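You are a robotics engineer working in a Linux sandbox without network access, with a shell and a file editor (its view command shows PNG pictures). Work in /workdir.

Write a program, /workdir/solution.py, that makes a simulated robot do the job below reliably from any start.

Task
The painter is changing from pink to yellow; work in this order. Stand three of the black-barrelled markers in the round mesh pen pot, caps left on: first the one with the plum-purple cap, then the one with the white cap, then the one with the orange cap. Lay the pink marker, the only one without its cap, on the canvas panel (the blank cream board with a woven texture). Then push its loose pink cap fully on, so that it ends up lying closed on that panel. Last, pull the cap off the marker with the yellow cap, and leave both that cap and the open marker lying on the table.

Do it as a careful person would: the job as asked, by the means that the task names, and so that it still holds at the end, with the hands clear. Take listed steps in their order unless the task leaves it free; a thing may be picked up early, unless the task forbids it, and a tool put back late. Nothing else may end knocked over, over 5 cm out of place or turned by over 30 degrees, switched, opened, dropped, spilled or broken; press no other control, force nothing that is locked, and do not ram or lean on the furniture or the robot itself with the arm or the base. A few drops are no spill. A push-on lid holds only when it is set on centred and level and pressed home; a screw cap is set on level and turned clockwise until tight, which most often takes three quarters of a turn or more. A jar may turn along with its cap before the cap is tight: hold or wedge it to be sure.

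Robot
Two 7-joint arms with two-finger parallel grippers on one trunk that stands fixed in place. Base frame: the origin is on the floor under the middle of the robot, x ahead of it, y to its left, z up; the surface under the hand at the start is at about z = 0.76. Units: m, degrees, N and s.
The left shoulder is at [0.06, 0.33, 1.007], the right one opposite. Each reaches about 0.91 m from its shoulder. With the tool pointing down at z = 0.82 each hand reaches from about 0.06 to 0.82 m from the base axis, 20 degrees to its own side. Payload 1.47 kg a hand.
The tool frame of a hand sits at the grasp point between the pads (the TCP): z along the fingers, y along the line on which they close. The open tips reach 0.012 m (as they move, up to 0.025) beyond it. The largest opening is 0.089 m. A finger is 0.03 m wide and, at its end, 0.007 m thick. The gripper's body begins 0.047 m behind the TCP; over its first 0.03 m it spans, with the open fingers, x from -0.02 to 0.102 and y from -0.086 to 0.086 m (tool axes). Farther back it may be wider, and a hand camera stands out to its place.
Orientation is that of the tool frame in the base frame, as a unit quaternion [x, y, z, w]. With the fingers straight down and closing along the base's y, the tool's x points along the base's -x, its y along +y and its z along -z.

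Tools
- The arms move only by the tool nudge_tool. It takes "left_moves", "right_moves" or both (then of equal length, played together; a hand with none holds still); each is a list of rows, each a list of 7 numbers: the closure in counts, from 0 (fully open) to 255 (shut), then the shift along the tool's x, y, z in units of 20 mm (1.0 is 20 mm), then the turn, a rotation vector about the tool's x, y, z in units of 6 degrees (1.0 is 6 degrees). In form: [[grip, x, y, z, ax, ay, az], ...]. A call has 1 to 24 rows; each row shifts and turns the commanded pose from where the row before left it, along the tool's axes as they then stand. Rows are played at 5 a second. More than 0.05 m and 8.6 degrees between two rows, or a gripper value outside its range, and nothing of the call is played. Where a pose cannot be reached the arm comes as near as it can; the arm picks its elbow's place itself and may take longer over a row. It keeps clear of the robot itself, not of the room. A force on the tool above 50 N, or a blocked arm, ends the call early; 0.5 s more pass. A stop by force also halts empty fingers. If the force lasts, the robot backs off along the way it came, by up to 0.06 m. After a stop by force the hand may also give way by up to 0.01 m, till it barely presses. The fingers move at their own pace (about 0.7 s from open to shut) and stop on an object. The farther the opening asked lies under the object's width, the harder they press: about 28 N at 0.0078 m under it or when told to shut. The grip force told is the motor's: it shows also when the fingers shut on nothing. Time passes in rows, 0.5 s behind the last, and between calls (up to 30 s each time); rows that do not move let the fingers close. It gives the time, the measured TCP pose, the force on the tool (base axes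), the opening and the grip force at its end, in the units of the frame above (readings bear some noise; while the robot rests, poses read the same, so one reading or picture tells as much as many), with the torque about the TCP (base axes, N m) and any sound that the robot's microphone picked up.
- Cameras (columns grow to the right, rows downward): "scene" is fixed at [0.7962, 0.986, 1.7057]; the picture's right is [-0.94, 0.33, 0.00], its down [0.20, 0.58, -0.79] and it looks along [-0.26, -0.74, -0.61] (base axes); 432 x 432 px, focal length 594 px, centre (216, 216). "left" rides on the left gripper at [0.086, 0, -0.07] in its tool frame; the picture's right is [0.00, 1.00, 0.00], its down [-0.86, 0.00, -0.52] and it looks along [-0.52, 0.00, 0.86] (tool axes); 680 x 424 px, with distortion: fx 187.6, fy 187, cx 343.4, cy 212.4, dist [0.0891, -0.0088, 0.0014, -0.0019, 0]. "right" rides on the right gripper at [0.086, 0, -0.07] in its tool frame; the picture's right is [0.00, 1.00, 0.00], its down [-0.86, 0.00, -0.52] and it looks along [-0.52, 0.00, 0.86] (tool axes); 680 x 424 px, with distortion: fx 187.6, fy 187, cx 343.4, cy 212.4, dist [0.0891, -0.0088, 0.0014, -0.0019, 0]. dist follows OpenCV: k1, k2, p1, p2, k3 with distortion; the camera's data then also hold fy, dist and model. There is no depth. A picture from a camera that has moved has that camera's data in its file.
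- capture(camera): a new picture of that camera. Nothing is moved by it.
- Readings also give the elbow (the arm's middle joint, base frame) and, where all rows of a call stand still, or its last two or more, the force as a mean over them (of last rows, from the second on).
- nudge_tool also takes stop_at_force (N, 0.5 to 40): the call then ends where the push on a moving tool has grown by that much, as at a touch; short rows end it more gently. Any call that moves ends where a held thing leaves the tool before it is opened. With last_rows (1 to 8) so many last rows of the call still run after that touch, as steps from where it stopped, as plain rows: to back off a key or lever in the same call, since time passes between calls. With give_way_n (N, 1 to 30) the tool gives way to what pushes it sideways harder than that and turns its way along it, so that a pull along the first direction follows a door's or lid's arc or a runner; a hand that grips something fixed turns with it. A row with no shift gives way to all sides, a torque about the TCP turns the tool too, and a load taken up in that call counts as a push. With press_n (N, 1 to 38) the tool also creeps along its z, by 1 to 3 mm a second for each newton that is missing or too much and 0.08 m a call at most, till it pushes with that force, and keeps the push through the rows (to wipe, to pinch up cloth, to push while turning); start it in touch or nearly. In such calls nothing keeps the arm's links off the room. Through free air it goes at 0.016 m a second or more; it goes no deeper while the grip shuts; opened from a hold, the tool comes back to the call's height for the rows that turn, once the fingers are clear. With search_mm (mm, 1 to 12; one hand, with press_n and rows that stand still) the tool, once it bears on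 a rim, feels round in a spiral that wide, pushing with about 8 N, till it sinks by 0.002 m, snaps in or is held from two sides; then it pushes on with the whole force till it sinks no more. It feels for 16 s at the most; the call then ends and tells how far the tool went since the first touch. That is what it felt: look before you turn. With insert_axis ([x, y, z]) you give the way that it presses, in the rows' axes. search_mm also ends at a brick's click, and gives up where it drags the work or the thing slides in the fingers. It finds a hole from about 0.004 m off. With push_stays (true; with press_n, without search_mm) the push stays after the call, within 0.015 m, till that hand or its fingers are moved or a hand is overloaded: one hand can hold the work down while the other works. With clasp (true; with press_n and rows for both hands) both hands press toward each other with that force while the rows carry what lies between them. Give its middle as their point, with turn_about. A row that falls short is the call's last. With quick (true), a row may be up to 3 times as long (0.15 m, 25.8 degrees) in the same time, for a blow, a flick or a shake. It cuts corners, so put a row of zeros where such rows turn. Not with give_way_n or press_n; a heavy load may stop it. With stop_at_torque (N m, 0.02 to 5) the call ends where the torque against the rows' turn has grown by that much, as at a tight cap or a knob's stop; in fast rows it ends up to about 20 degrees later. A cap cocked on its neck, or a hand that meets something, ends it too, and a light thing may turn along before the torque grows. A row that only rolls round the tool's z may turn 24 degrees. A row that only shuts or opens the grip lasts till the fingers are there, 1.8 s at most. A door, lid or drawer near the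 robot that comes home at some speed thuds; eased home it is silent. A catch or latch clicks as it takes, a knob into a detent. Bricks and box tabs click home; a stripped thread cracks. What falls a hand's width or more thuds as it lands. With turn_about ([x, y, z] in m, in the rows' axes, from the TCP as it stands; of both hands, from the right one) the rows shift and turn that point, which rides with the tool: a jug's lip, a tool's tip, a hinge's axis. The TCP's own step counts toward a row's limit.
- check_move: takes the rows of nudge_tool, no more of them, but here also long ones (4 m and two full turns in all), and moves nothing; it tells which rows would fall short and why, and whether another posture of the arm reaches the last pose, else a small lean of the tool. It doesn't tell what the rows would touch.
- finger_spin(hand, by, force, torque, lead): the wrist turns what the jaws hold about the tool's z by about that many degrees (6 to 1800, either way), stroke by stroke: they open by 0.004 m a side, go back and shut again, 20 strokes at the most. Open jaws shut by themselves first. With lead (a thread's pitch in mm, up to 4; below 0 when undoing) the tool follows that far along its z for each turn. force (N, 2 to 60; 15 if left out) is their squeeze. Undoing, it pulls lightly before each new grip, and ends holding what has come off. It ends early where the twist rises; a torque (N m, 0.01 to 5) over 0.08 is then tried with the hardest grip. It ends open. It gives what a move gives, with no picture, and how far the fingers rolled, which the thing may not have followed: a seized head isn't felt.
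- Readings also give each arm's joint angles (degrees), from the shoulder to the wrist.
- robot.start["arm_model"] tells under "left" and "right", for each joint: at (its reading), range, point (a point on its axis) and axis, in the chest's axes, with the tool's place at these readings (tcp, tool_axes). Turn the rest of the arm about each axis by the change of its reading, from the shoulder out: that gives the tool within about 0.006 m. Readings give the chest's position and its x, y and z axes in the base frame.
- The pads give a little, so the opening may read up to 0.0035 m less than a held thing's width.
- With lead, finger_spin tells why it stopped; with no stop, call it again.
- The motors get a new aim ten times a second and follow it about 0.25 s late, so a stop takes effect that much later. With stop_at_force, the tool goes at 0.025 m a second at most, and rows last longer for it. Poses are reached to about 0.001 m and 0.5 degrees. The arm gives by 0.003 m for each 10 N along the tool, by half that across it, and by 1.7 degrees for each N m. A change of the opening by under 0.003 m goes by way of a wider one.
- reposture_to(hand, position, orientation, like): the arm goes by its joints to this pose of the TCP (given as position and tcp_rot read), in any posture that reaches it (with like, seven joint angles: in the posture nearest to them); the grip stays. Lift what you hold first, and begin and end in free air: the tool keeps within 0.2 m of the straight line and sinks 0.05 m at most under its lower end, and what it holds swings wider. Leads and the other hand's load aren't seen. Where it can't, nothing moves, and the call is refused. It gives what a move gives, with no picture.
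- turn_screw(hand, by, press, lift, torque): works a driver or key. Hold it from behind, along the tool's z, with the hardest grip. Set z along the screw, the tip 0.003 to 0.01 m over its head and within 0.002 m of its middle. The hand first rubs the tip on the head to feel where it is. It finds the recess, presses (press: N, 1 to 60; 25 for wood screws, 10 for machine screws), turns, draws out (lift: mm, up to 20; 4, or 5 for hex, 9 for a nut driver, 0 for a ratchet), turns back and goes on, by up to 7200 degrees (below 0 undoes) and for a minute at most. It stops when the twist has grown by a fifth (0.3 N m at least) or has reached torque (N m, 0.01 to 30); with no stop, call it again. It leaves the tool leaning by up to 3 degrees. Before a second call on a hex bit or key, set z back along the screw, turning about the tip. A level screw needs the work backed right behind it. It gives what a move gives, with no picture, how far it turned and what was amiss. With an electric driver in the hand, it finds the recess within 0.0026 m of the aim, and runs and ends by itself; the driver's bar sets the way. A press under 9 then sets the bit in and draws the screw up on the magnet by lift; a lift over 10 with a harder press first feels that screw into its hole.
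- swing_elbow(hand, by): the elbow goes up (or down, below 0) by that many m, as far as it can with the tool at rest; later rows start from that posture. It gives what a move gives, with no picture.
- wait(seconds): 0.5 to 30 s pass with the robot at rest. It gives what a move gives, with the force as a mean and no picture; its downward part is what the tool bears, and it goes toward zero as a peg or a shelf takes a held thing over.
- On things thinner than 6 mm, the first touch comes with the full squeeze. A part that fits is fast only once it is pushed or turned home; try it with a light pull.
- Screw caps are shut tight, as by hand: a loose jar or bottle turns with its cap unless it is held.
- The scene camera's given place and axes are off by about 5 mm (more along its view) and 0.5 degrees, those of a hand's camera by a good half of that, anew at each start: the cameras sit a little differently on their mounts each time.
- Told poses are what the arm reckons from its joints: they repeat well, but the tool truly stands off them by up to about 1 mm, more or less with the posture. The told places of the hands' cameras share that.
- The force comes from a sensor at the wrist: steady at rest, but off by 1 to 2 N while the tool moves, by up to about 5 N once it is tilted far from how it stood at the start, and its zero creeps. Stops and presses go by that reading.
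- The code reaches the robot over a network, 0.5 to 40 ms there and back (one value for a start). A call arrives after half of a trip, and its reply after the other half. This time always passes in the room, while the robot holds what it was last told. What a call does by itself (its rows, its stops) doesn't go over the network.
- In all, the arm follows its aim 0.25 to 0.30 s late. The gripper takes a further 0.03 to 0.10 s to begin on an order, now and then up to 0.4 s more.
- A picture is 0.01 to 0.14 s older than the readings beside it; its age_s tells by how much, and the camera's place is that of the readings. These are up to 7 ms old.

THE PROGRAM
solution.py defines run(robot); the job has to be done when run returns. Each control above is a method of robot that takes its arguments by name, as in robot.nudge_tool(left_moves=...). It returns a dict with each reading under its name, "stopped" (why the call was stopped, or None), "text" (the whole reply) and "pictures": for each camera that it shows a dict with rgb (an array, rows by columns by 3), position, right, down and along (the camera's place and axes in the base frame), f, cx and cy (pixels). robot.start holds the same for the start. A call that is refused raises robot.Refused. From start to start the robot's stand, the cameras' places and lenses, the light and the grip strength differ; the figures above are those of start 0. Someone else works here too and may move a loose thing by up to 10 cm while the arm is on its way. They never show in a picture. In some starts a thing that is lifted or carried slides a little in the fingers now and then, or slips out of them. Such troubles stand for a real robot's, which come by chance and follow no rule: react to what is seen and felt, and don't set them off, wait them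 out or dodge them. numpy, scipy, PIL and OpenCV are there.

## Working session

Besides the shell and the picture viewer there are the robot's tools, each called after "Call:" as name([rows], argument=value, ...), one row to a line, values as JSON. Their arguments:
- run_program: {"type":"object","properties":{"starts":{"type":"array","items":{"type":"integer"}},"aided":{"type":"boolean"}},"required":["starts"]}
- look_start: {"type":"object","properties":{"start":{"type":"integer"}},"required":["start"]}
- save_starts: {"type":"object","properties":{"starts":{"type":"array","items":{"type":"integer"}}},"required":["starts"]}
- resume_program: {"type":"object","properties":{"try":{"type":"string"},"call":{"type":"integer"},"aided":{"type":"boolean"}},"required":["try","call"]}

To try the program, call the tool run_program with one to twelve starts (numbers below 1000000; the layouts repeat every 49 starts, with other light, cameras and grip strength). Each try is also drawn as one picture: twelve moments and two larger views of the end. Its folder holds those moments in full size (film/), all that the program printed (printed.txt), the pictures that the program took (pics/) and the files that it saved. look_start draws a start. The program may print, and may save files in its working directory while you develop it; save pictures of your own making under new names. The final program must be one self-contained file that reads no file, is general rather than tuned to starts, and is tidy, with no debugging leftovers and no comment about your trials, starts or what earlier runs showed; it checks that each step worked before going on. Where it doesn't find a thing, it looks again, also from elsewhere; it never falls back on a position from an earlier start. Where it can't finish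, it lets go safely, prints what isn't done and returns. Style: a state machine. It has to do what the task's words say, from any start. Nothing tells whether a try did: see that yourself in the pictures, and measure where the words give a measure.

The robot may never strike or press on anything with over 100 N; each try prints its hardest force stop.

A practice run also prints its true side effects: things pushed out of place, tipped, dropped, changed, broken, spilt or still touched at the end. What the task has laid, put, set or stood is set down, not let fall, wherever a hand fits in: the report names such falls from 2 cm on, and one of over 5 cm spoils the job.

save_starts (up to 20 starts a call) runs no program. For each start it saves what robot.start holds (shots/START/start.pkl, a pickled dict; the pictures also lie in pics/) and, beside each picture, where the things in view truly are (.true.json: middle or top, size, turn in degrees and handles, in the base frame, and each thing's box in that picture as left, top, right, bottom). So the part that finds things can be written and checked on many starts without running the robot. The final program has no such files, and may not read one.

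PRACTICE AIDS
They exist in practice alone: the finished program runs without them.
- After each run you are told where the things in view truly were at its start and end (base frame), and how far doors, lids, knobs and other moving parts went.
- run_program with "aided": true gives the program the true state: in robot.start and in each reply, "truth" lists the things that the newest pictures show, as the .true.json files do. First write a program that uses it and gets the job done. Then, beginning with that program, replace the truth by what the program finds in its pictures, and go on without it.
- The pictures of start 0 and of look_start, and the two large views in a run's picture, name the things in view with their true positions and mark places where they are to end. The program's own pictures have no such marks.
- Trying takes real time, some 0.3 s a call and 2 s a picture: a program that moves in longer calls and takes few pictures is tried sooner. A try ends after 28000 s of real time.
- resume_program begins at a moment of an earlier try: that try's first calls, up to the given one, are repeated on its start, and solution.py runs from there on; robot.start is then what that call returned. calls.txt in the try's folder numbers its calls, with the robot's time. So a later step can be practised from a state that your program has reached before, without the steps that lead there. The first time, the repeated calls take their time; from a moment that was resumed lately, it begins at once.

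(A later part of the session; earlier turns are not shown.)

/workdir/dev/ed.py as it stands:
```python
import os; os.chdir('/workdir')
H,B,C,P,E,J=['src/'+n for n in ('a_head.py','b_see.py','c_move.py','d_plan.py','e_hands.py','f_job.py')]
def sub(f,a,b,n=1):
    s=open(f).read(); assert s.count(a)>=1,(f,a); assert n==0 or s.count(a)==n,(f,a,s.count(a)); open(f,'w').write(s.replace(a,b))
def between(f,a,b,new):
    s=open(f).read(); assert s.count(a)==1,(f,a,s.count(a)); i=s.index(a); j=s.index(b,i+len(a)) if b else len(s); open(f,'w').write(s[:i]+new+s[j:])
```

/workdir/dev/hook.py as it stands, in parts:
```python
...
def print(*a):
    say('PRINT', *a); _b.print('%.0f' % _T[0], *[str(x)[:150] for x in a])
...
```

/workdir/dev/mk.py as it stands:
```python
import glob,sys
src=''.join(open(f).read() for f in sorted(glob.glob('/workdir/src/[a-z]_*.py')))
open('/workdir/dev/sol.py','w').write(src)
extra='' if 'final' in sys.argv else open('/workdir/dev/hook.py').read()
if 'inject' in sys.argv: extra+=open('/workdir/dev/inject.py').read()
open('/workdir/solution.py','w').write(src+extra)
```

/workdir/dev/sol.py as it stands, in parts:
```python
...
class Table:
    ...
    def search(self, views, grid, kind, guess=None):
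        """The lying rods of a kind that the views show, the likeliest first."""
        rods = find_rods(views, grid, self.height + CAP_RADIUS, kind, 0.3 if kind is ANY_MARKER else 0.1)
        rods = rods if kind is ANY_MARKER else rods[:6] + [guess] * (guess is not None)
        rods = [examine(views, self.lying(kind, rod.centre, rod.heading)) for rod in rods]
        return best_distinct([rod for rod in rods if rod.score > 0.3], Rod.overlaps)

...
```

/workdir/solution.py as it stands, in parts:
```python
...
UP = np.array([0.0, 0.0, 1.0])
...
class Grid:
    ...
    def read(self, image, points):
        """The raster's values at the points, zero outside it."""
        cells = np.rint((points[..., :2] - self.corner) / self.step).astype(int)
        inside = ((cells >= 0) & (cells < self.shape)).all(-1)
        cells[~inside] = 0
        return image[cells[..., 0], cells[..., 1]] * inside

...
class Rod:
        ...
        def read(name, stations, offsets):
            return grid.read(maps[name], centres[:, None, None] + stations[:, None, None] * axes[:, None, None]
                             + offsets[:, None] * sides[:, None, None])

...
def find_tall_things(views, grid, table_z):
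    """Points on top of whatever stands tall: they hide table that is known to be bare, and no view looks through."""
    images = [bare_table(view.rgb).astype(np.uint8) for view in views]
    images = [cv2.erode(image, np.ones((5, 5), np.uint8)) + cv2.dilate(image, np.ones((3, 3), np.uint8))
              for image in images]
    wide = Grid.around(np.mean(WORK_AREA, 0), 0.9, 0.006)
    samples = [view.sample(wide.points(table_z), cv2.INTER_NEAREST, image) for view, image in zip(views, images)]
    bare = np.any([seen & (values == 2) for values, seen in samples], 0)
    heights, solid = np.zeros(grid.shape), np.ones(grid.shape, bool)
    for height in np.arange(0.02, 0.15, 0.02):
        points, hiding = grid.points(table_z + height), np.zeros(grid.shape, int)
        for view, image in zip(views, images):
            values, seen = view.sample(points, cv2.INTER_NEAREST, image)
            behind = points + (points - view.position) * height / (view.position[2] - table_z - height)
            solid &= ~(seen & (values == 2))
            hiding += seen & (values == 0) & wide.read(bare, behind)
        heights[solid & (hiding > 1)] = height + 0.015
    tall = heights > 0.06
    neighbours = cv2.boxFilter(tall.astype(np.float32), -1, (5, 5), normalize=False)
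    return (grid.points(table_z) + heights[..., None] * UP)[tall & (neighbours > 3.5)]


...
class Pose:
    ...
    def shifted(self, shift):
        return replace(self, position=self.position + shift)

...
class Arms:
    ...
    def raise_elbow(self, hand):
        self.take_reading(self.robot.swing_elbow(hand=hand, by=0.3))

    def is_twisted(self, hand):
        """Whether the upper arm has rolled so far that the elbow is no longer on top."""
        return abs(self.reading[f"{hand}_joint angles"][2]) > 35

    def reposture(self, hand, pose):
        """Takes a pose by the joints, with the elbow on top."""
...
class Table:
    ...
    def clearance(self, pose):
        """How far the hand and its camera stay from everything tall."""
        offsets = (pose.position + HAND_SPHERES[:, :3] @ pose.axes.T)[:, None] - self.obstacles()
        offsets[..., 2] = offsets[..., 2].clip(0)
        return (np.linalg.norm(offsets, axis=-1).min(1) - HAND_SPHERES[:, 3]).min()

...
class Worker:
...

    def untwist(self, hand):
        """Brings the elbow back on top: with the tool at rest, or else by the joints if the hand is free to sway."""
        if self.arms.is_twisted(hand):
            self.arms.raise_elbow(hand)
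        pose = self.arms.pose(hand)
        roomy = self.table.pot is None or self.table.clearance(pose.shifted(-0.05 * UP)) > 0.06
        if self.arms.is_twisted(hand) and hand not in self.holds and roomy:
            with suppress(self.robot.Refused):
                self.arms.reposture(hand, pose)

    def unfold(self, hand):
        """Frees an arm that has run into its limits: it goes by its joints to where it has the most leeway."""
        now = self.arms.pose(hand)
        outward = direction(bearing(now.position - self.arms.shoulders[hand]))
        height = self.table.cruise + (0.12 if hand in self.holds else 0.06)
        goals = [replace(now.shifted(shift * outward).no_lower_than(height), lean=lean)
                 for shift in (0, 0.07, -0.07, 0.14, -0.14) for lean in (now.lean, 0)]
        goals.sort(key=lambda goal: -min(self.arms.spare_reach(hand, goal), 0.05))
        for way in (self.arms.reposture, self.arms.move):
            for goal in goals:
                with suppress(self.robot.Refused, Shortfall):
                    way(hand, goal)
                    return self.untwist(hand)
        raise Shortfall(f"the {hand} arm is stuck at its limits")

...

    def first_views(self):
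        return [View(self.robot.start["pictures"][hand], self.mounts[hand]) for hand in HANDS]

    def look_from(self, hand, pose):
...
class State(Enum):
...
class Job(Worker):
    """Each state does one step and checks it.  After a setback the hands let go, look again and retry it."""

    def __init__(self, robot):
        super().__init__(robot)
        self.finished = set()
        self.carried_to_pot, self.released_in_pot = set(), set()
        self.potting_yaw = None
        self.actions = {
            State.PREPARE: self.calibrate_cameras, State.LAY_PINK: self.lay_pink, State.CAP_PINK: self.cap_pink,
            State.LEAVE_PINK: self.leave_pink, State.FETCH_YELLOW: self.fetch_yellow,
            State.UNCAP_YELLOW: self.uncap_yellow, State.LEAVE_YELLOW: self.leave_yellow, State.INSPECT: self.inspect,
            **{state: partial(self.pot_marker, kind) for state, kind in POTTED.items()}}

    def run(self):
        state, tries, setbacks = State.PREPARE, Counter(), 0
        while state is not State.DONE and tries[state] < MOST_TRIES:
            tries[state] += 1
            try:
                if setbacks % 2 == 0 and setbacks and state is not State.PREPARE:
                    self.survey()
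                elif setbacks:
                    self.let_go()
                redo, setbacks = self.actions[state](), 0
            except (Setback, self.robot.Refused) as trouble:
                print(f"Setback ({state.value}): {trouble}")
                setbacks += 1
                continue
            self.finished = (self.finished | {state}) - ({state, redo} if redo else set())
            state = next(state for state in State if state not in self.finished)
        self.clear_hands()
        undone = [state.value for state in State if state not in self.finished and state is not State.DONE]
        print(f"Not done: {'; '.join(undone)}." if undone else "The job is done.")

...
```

Call:
run_program(starts=[112358,132134,155890,171717,190001,204060], aided=false)

```text
start 112358: the program ran to its end; ended at 589 s after 275 calls; force stops 0; side effects: none; picture: runs/018_start112358/film.png
truly, at the start (base frame, m): plum paint marker middle [0.644, 0.112, 0.767], turned -125.0 degrees; pen pot middle [0.48, -0.1, 0.809], turned -90.0 degrees; white paint marker middle [0.658, 0.099, 0.768], turned -155.0 degrees; orange paint marker middle [0.748, -0.144, 0.767], turned -123.0 degrees; pink paint marker middle [0.706, -0.039, 0.766], turned -110.0 degrees; small canvas panel middle [0.43, 0.15, 0.762], turned -90.0 degrees; yellow paint marker middle [0.743, -0.094, 0.767], turned -123.0 degrees; painting table top [0.72, 0.05, 0.76], turned -90.0 degrees
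truly, at the end (base frame, m): plum paint marker middle [0.473, -0.112, 0.823], turned 11.0 degrees; pen pot middle [0.48, -0.1, 0.809], turned -90.0 degrees; white paint marker middle [0.487, -0.116, 0.823], turned 76.0 degrees; orange paint marker middle [0.461, -0.103, 0.824], turned 77.0 degrees; pink paint marker middle [0.432, 0.147, 0.771], turned -26.0 degrees; small canvas panel middle [0.43, 0.15, 0.762], turned -90.0 degrees; yellow paint marker middle [0.421, -0.34, 0.766], turned 103.0 degrees; painting table top [0.72, 0.05, 0.76], turned -90.0 degrees; yellow marker cap middle [0.443, -0.437, 0.767], turned -168.0 degrees; title card middle [0.575, -0.525, 0.762], its own corners [[0.535, -0.463, 0.76], [0.539, -0.59, 0.76], [0.615, -0.587, 0.76], [0.611, -0.46, 0.76]], 100% lying open; eraser middle [0.6, -0.42, 0.766], turned -164.0 degrees; blank watercolour card middle [0.6, 0.385, 0.761], its own corners [[0.545, 0.418, 0.76], [0.55, 0.344, 0.76], [0.655, 0.352, 0.76], [0.65, 0.425, 0.76]], 100% lying open; daisy sketch card middle [0.59, -0.335, 0.762], its own corners [[0.541, -0.294, 0.76], [0.534, -0.367, 0.76], [0.639, -0.376, 0.76], [0.645, -0.303, 0.76]], 100% lying open; pink marker cap middle [0.432, 0.195, 0.772], turned -93.0 degrees; plum marker cap middle [0.464, -0.129, 0.867], turned 11.0 degrees; white marker cap middle [0.478, -0.132, 0.868], turned 76.0 degrees
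589 The job is done.

start 132134: the program ran to its end; ended at 575 s after 276 calls; force stops 0; side effects: none; picture: runs/018_start132134/film.png
truly, at the start (base frame, m): plum paint marker middle [0.644, 0.112, 0.767], turned -125.0 degrees; pen pot middle [0.48, -0.1, 0.809], turned -90.0 degrees; white paint marker middle [0.658, 0.099, 0.768], turned -155.0 degrees; orange paint marker middle [0.748, -0.144, 0.767], turned -123.0 degrees; pink paint marker middle [0.706, -0.039, 0.766], turned -110.0 degrees; small canvas panel middle [0.43, 0.15, 0.762], turned -90.0 degrees; yellow paint marker middle [0.743, -0.094, 0.767], turned -123.0 degrees; painting table top [0.72, 0.05, 0.76], turned -90.0 degrees; daisy sketch card middle [0.59, -0.335, 0.762], its own corners [[0.541, -0.294, 0.76], [0.534, -0.367, 0.76], [0.639, -0.376, 0.76], [0.645, -0.303, 0.76]], 100% lying open
truly, at the end (base frame, m): plum paint marker middle [0.479, -0.115, 0.824], turned 14.0 degrees; pen pot middle [0.48, -0.1, 0.809], turned -90.0 degrees; white paint marker middle [0.495, -0.114, 0.824], turned 77.0 degrees; orange paint marker middle [0.466, -0.109, 0.823], turned 77.0 degrees; pink paint marker middle [0.43, 0.145, 0.771], turned -174.0 degrees; small canvas panel middle [0.43, 0.149, 0.762], turned -90.0 degrees; yellow paint marker middle [0.442, -0.36, 0.766], turned -76.0 degrees; painting table top [0.72, 0.05, 0.76], turned -90.0 degrees; yellow marker cap middle [0.418, -0.263, 0.767], turned 13.0 degrees; title card middle [0.575, -0.525, 0.762], its own corners [[0.535, -0.463, 0.76], [0.539, -0.59, 0.76], [0.615, -0.587, 0.76], [0.611, -0.46, 0.76]], 100% lying open; eraser middle [0.6, -0.42, 0.766], turned -164.0 degrees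; blank watercolour card middle [0.6, 0.385, 0.761], its own corners [[0.545, 0.418, 0.76], [0.55, 0.344, 0.76], [0.655, 0.352, 0.76], [0.65, 0.425, 0.76]], 100% lying open; daisy sketch card middle [0.59, -0.335, 0.762], its own corners [[0.541, -0.294, 0.76], [0.534, -0.367, 0.76], [0.639, -0.376, 0.76], [0.645, -0.303, 0.76]], 100% lying open; pink marker cap middle [0.43, 0.193, 0.772], turned -88.0 degrees; plum marker cap middle [0.477, -0.133, 0.869], turned 14.0 degrees; orange marker cap middle [0.463, -0.127, 0.868], turned 77.0 degrees
575 The job is done.

start 155890: the program ran to its end; ended at 604 s after 287 calls; force stops 0; side effects: none; picture: runs/018_start155890/film.png
truly, at the start (base frame, m): plum paint marker middle [0.644, 0.112, 0.767], turned -125.0 degrees; pen pot middle [0.48, -0.1, 0.809], turned -90.0 degrees; white paint marker middle [0.658, 0.099, 0.768], turned -155.0 degrees; orange paint marker middle [0.748, -0.144, 0.767], turned -123.0 degrees; pink paint marker middle [0.706, -0.039, 0.766], turned -110.0 degrees; small canvas panel middle [0.43, 0.15, 0.762], turned -90.0 degrees; yellow paint marker middle [0.743, -0.094, 0.767], turned -123.0 degrees; painting table top [0.72, 0.05, 0.76], turned -90.0 degrees
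truly, at the end (base frame, m): plum paint marker middle [0.471, -0.114, 0.824], turned 9.0 degrees; pen pot middle [0.48, -0.1, 0.809], turned -90.0 degrees; white paint marker middle [0.485, -0.116, 0.823], turned 71.0 degrees; orange paint marker middle [0.461, -0.104, 0.824], turned 73.0 degrees; pink paint marker middle [0.427, 0.148, 0.771], turned -169.0 degrees; small canvas panel middle [0.43, 0.15, 0.762], turned -90.0 degrees; yellow paint marker middle [0.418, -0.342, 0.766], turned 104.0 degrees; painting table top [0.72, 0.05, 0.76], turned -90.0 degrees; yellow marker cap middle [0.44, -0.439, 0.767], turned -167.0 degrees; title card middle [0.575, -0.525, 0.762], its own corners [[0.535, -0.463, 0.76], [0.539, -0.59, 0.76], [0.615, -0.587, 0.76], [0.611, -0.46, 0.76]], 100% lying open; eraser middle [0.6, -0.42, 0.766], turned -164.0 degrees; blank watercolour card middle [0.6, 0.385, 0.761], its own corners [[0.545, 0.418, 0.76], [0.55, 0.344, 0.76], [0.655, 0.352, 0.76], [0.65, 0.425, 0.76]], 100% lying open; daisy sketch card middle [0.59, -0.335, 0.762], its own corners [[0.541, -0.294, 0.76], [0.534, -0.367, 0.76], [0.639, -0.376, 0.76], [0.645, -0.303, 0.76]], 100% lying open; pink marker cap middle [0.426, 0.197, 0.772], turned -87.0 degrees; plum marker cap middle [0.465, -0.129, 0.869], turned 9.0 degrees; white marker cap middle [0.479, -0.133, 0.868], turned 71.0 degrees
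604 The job is done.

start 171717: the program ran to its end; ended at 600 s after 276 calls; force stops 0; side effects: none; picture: runs/018_start171717/film.png
truly, at the start (base frame, m): plum paint marker middle [0.644, 0.112, 0.767], turned -125.0 degrees; pen pot middle [0.48, -0.1, 0.809], turned -90.0 degrees; white paint marker middle [0.658, 0.099, 0.768], turned -155.0 degrees; orange paint marker middle [0.748, -0.144, 0.767], turned -123.0 degrees; pink paint marker middle [0.706, -0.039, 0.766], turned -110.0 degrees; small canvas panel middle [0.43, 0.15, 0.762], turned -90.0 degrees; yellow paint marker middle [0.743, -0.094, 0.767], turned -123.0 degrees; painting table top [0.72, 0.05, 0.76], turned -90.0 degrees
truly, at the end (base frame, m): plum paint marker middle [0.476, -0.115, 0.824], turned 9.0 degrees; pen pot middle [0.48, -0.1, 0.809], turned -90.0 degrees; white paint marker middle [0.491, -0.116, 0.824], turned 71.0 degrees; orange paint marker middle [0.464, -0.107, 0.824], turned 70.0 degrees; pink paint marker middle [0.43, 0.147, 0.771], turned -136.0 degrees; small canvas panel middle [0.43, 0.15, 0.762], turned -90.0 degrees; yellow paint marker middle [0.444, -0.36, 0.766], turned -77.0 degrees; painting table top [0.72, 0.05, 0.76], turned -90.0 degrees; yellow marker cap middle [0.419, -0.262, 0.767], turned 12.0 degrees; title card middle [0.575, -0.525, 0.762], its own corners [[0.535, -0.463, 0.76], [0.539, -0.59, 0.76], [0.615, -0.587, 0.76], [0.611, -0.46, 0.76]], 100% lying open; eraser middle [0.6, -0.42, 0.766], turned -164.0 degrees; blank watercolour card middle [0.6, 0.385, 0.761], its own corners [[0.545, 0.418, 0.76], [0.55, 0.344, 0.76], [0.655, 0.352, 0.76], [0.65, 0.425, 0.76]], 100% lying open;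 daisy sketch card middle [0.59, -0.335, 0.762], its own corners [[0.541, -0.294, 0.76], [0.534, -0.367, 0.76], [0.639, -0.376, 0.76], [0.645, -0.303, 0.76]], 100% lying open; pink marker cap middle [0.43, 0.195, 0.772], turned -87.0 degrees; plum marker cap middle [0.47, -0.131, 0.869], turned 9.0 degrees; white marker cap middle [0.485, -0.131, 0.869], turned 71.0 degrees
600 The job is done.

start 190001: the program ran to its end; ended at 570 s after 276 calls; force stops 0; side effects: none; picture: runs/018_start190001/film.png
truly, at the start (base frame, m): plum paint marker middle [0.594, 0.163, 0.767], turned -125.0 degrees; pen pot middle [0.43, -0.05, 0.809], turned -90.0 degrees; white paint marker middle [0.608, 0.149, 0.768], turned -155.0 degrees; orange paint marker middle [0.698, -0.094, 0.767], turned -123.0 degrees; pink paint marker middle [0.656, 0.011, 0.766], turned -110.0 degrees; small canvas panel middle [0.38, 0.2, 0.762], turned -90.0 degrees; yellow paint marker middle [0.693, -0.044, 0.767], turned -123.0 degrees; painting table top [0.67, 0.1, 0.76], turned -90.0 degrees; daisy sketch card middle [0.54, -0.285, 0.762], its own corners [[0.491, -0.244, 0.76], [0.484, -0.317, 0.76], [0.589, -0.326, 0.76], [0.595, -0.253, 0.76]], 100% lying open; paper test strip middle [0.612, -0.081, 0.761], its own corners [[0.599, -0.002, 0.76], [0.604, -0.16, 0.76], [0.626, -0.159, 0.76], [0.62, -0.002, 0.76]], 100% lying open; eraser middle [0.55, -0.37, 0.766], turned -164.0 degrees
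truly, at the end (base frame, m): plum paint marker middle [0.422, -0.062, 0.823], turned 12.0 degrees; pen pot middle [0.43, -0.05, 0.809], turned -90.0 degrees; white paint marker middle [0.436, -0.066, 0.823], turned 75.0 degrees; orange paint marker middle [0.411, -0.052, 0.824], turned 76.0 degrees; pink paint marker middle [0.382, 0.198, 0.771], turned -28.0 degrees; small canvas panel middle [0.38, 0.2, 0.762], turned -90.0 degrees; yellow paint marker middle [0.401, -0.361, 0.766], turned -106.0 degrees; painting table top [0.67, 0.1, 0.76], turned -90.0 degrees; title card middle [0.525, -0.475, 0.762], its own corners [[0.485, -0.413, 0.76], [0.489, -0.54, 0.76], [0.565, -0.537, 0.76], [0.561, -0.41, 0.76]], 100% lying open; blank watercolour card middle [0.55, 0.435, 0.761], its own corners [[0.495, 0.468, 0.76], [0.5, 0.395, 0.76], [0.605, 0.402, 0.76], [0.6, 0.476, 0.76]], 100% lying open; eraser middle [0.55, -0.37, 0.766], turned -164.0 degrees; yellow marker cap middle [0.429, -0.265, 0.767], turned -17.0 degrees; pink marker cap middle [0.383, 0.246, 0.772], turned -93.0 degrees; ink pad middle [0.56, -0.625, 0.768], turned -90.0 degrees; daisy sketch card middle [0.54, -0.285, 0.762], its own corners [[0.491, -0.244, 0.76], [0.484, -0.317, 0.76], [0.589, -0.326, 0.76], [0.595, -0.253, 0.76]], 100% lying open; drawing pencil middle [0.64, -0.43, 0.764], turned -78.0 degrees
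570 The job is done.

start 204060: the program ran to its end; ended at 592 s after 278 calls; force stops 0; side effects: none; picture: runs/018_start204060/film.png
truly, at the start (base frame, m): plum paint marker middle [0.644, 0.112, 0.767], turned -125.0 degrees; pen pot middle [0.48, -0.1, 0.809], turned -90.0 degrees; white paint marker middle [0.658, 0.099, 0.768], turned -155.0 degrees; orange paint marker middle [0.748, -0.144, 0.767], turned -123.0 degrees; pink paint marker middle [0.706, -0.039, 0.766], turned -110.0 degrees; small canvas panel middle [0.43, 0.15, 0.762], turned -90.0 degrees; yellow paint marker middle [0.743, -0.094, 0.767], turned -123.0 degrees; painting table top [0.72, 0.05, 0.76], turned -90.0 degrees
truly, at the end (base frame, m): plum paint marker middle [0.478, -0.116, 0.824], turned 18.0 degrees; pen pot middle [0.48, -0.1, 0.809], turned -90.0 degrees; white paint marker middle [0.494, -0.114, 0.824], turned 80.0 degrees; orange paint marker middle [0.465, -0.109, 0.824], turned 81.0 degrees; pink paint marker middle [0.433, 0.145, 0.771], turned -89.0 degrees; small canvas panel middle [0.43, 0.15, 0.762], turned -90.0 degrees; yellow paint marker middle [0.42, -0.34, 0.766], turned 105.0 degrees; painting table top [0.72, 0.05, 0.76], turned -90.0 degrees; yellow marker cap middle [0.444, -0.437, 0.767], turned -167.0 degrees; title card middle [0.575, -0.525, 0.762], its own corners [[0.535, -0.463, 0.76], [0.539, -0.59, 0.76], [0.615, -0.587, 0.76], [0.611, -0.46, 0.76]], 100% lying open; eraser middle [0.6, -0.42, 0.766], turned -164.0 degrees; blank watercolour card middle [0.6, 0.385, 0.761], its own corners [[0.545, 0.418, 0.76], [0.55, 0.344, 0.76], [0.655, 0.352, 0.76], [0.65, 0.425, 0.76]], 100% lying open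; daisy sketch card middle [0.59, -0.335, 0.762], its own corners [[0.541, -0.294, 0.76], [0.534, -0.367, 0.76], [0.639, -0.376, 0.76], [0.645, -0.303, 0.76]], 100% lying open; pink marker cap middle [0.433, 0.193, 0.772], turned -90.0 degrees; plum marker cap middle [0.475, -0.132, 0.869], turned 18.0 degrees; orange marker cap middle [0.461, -0.126, 0.869], turned 81.0 degrees
592 The job is done.
```

```bash
cd /workdir/runs; grep -h -E "swing|reposture" 018_*/log.txt | sed 's/\.[0-9]//g; s/[][,]//g' | awk '{j3a=$11; j3b=$18; k=$2" "$3" "int($4/50)" "int($5/50)" "(j3b>35||j3b<-35); c[k]++; l[k]=$2" "$3" "$4" "$5" "$6" "$7" "$8" J3 "j3a" -> "j3b" gap "$23} END{for(k in c) print c[k], l[k]}' | sort -k2 ; python3 - <<'E'
import glob,re,numpy as np
for f in sorted(glob.glob('01[368]_*/log.txt')):
    last={}; out=[]
    for l in open(f):
        if m:=re.search(r'(find ->|put_down \w+) <([a-z ]+) \[([^]]*)\]',l):
            p=np.array(eval(m[3])); k=m[2]
            if m[1]=='find ->' and k in last and np.linalg.norm((p-last[k])[:2])>14: out.append('%s %s %.0f'%(l.split()[0],k,np.linalg.norm(p-last[k])))
            last[k]=p
        if 'heard' in l and not re.search('snap|pop',l): out.append(l.strip()[:60])
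        if 'look_for' in l and 'yellow' not in l: out.append(l.strip()[:60])
        if m:=re.search(r'fit_held.* e([\d.]+)',l):
            if abs(float(m[1])-77.5)>3: out.append('tip %s'%m[1])
    print(f[:-8],out)
E
```

```text
4 reposture left 430 77 946 y-90 l10 J3 35 -> 14 gap 0004
2 reposture left 579 149 939 y11 l-0 J3 -43 -> 2 gap 0011
1 reposture left 681 155 939 y69 l45 J3 -155 -> 41 gap 0007
1 reposture right 430 -396 939 y-256 l-13 J3 37 -> 11 gap 0003
4 reposture right 472 -346 940 y60 l45 J3 131 -> -10 gap 0010
1 reposture right 580 -150 940 y-191 l-0 J3 -37 -> -4 gap 0004
1 swing left 382 129 946 y-90 l10 J3 45 -> 23 gap 0004
6 swing left 382 460 1009 y-54 l-0 J3 -51 -> -28 gap 0008
1 swing left 383 291 940 y-90 l-13 J3 46 -> 13 gap 0002
1 swing left 418 -101 975 y-101 l10 J3 38 -> 25 gap 0005
1 swing left 427 242 941 y-90 l-13 J3 54 -> 27 gap 0004
1 swing left 428 393 940 y-240 l45 J3 -39 -> -23 gap 0002
1 swing left 430 139 1029 y-169 l2 J3 52 -> 27 gap 0003
3 swing left 430 75 945 y-90 l10 J3 40 -> 39 gap 0002
1 swing left 430 77 946 y-90 l10 J3 35 -> 35 gap 0006
1 swing left 560 279 940 y-180 l0 J3 -36 -> -36 gap 0001
5 swing left 573 8 1027 y-189 l3 J3 -55 -> -32 gap 0003
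2 swing left 579 149 939 y11 l-0 J3 -53 -> -43 gap 0003
6 swing left 579 150 940 y-79 l0 J3 -37 -> -12 gap 0007
7 swing left 580 149 940 y-259 l0 J3 -45 -> -33 gap 0002
1 swing left 680 155 940 y69 l45 J3 41 -> 34 gap 0002
1 swing left 681 156 939 y69 l45 J3 -118 -> -155 gap 0011
5 swing right 379 201 946 y-225 l10 J3 37 -> 28 gap 0001
7 swing right 380 -460 1009 y-56 l0 J3 -39 -> -27 gap 0006
1 swing right 383 -279 939 y-255 l45 J3 72 -> 34 gap 0009
3 swing right 400 -269 947 y-255 l10 J3 40 -> 17 gap 0004
2 swing right 402 -192 946 y-256 l10 J3 38 -> 28 gap 0004
2 swing right 429 -306 940 y-240 l45 J3 39 -> 31 gap 0001
1 swing right 430 -396 939 y-256 l-13 J3 37 -> 37 gap 0005
2 swing right 434 125 940 y90 l-15 J3 39 -> 20 gap 0008
2 swing right 448 -194 945 y74 l10 J3 46 -> 46 gap 0000
4 swing right 472 -346 940 y60 l45 J3 88 -> 131 gap 0003
2 swing right 483 65 1029 y-144 l4 J3 64 -> 45 gap 0005
5 swing right 486 68 1028 y-138 l4 J3 55 -> 17 gap 0009
2 swing right 579 -150 940 y-251 l30 J3 -35 -> -7 gap 0008
1 swing right 580 -150 940 y-191 l-0 J3 -37 -> -37 gap 0001
013_start101 []
013_start102 []
013_start103 []
013_start104 []
013_start105 []
013_start106 []
013_start107 []
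013_start108 []
016_start20411 ['tip 70.0']
016_start31877 []
016_start47203 []
016_start58119 []
016_start66350 []
016_start73962 []
016_start81544 []
016_start97026 []
018_start112358 []
018_start132134 []
018_start155890 []
018_start171717 []
018_start190001 []
018_start204060 []
```

```bash
cd /workdir/dev; cat > e45.py <<'E'
from ed import *
between(E,'    def untwist(self, hand):','    def unfold','''    def untwist(self, hand):
        """Brings the elbow back on top: by the joints where hand and load have room to sway, else with them at rest."""
        if not self.arms.is_twisted(hand):
            return
        pose, sway = self.arms.pose(hand), 0.15 if hand in self.holds else 0.06
        if self.table.pot is None or self.table.clearance(pose.shifted(-0.05 * UP)) > sway:
            with suppress(self.robot.Refused):
                self.arms.reposture(hand, pose)
                return
        self.arms.raise_elbow(hand)

''')
sub(E,'''                    way(hand, goal)
                    return self.untwist(hand)''','''                    way(hand, goal)
                    self.untwist(hand)
                    return''')
sub(E,'''    def first_views(self):
''','''    def first_views(self):
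        """The hands' pictures from where they began, high over the table."""
''')
sub(J,'''    """Each state does one step and checks it.  After a setback the hands let go, look again and retry it."""''',
'''    """Each state does one step and checks it.

    After a setback the hands let go and the step is tried again; after every
    second setback in a row, the whole table is surveyed anew first.
    """''')
sub(J,'''if setbacks % 2 == 0 and setbacks and state is not State.PREPARE:''','''if setbacks and setbacks % 2 == 0 and state is not State.PREPARE:''')
sub(B,'''    """Points on top of whatever stands tall: they hide table that is known to be bare, and no view looks through."""''',
'''    """Clusters of points on top of what stands tall: they hide bare table, and no view looks through them."""''')
E
python3 e45.py; python3 mk.py final; cd ..; awk 'length>120' solution.py; python3 -m pyflakes solution.py 2>&1 | head; python3 -c "import ast;ast.parse(open('solution.py').read())"; wc -l solution.py; grep -n -i -E "open\(|pickle|truth|debug|trial|inject|start [0-9]|TODO" solution.py; grep -n "print(" solution.py; grep -n -E "^\s*#" solution.py | cut -c1-150; python3 - <<'E'
import re
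s=open('/workdir/solution.py').read()
for n in set(re.findall(r'def (\w+)',s))|set(re.findall(r'\b([A-Z][A-Z_]{2,})\b',s)):
    if len(re.findall(r'\b%s\b'%n,s))<2: print('unused',n)
print(len(re.findall(r'\n\n\n\n',s)))
E
```

```text
python3.13: No module named pyflakes
1813 solution.py
1597:                print(f"Setback ({state.value}): {trouble}")
1604:        print(f"Not done: {'; '.join(undone)}." if undone else "The job is done.")
1612:                print(f"Setback (clear the hands): {trouble}")
1628:                print(f"The {kind} went into the pot and is nowhere else to be seen.")
20:# A marker, along its axis from the middle of the barrel towards the nib.
27:# Paint colours: range of hues, spread beyond it, least saturation, least and greatest value.
34:# Beside a cap's wall, its mouth is darker than this and its closed end brighter.
36:# How much of a barrel's blackness may be lost to sheen, where it is seen at a low angle.
39:# The gripper and its camera, in the tool frame.
46:# The arms: the left shoulder from the chest, and the lengths that bound the reach.
51:# The table's rough height, and the part of it that the arms reach.
56:# A marker goes into the pot held at its cap, with the hand leaning, and a little off the vertical.
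58:# How far a cap is drawn back to be clear of the nib, and how high a hand hovers for a last look.
95:# ------------------------------------------------------------------ pictures
228:# --------------------------------------------------------- camera calibration
298:# ------------------------------------------------------------- finding things
637:# --------------------------------------------------------------------- moving
836:# ------------------------------------------------------------------- planning
1135:# ------------------------------------------------------- looking and handling
1150:    # Getting about.
1212:    # Looking.
1391:    # Picking up.
1486:    # Putting down.
1545:# ---------------------------------------------------------- the state machine
1563:# Where the markers' feet go in the pot: towards the side that they lean to, and across it.
1618:    # The states.  Each returns None when its step is done, or an earlier state that has to be done again.
unused TM_CCOEFF_NORMED
unused __str__
unused CC_STAT_AREA
unused INTER_LINEAR
unused INTER_CUBIC
unused MORPH_TOPHAT
unused MORPH_ELLIPSE
0
```

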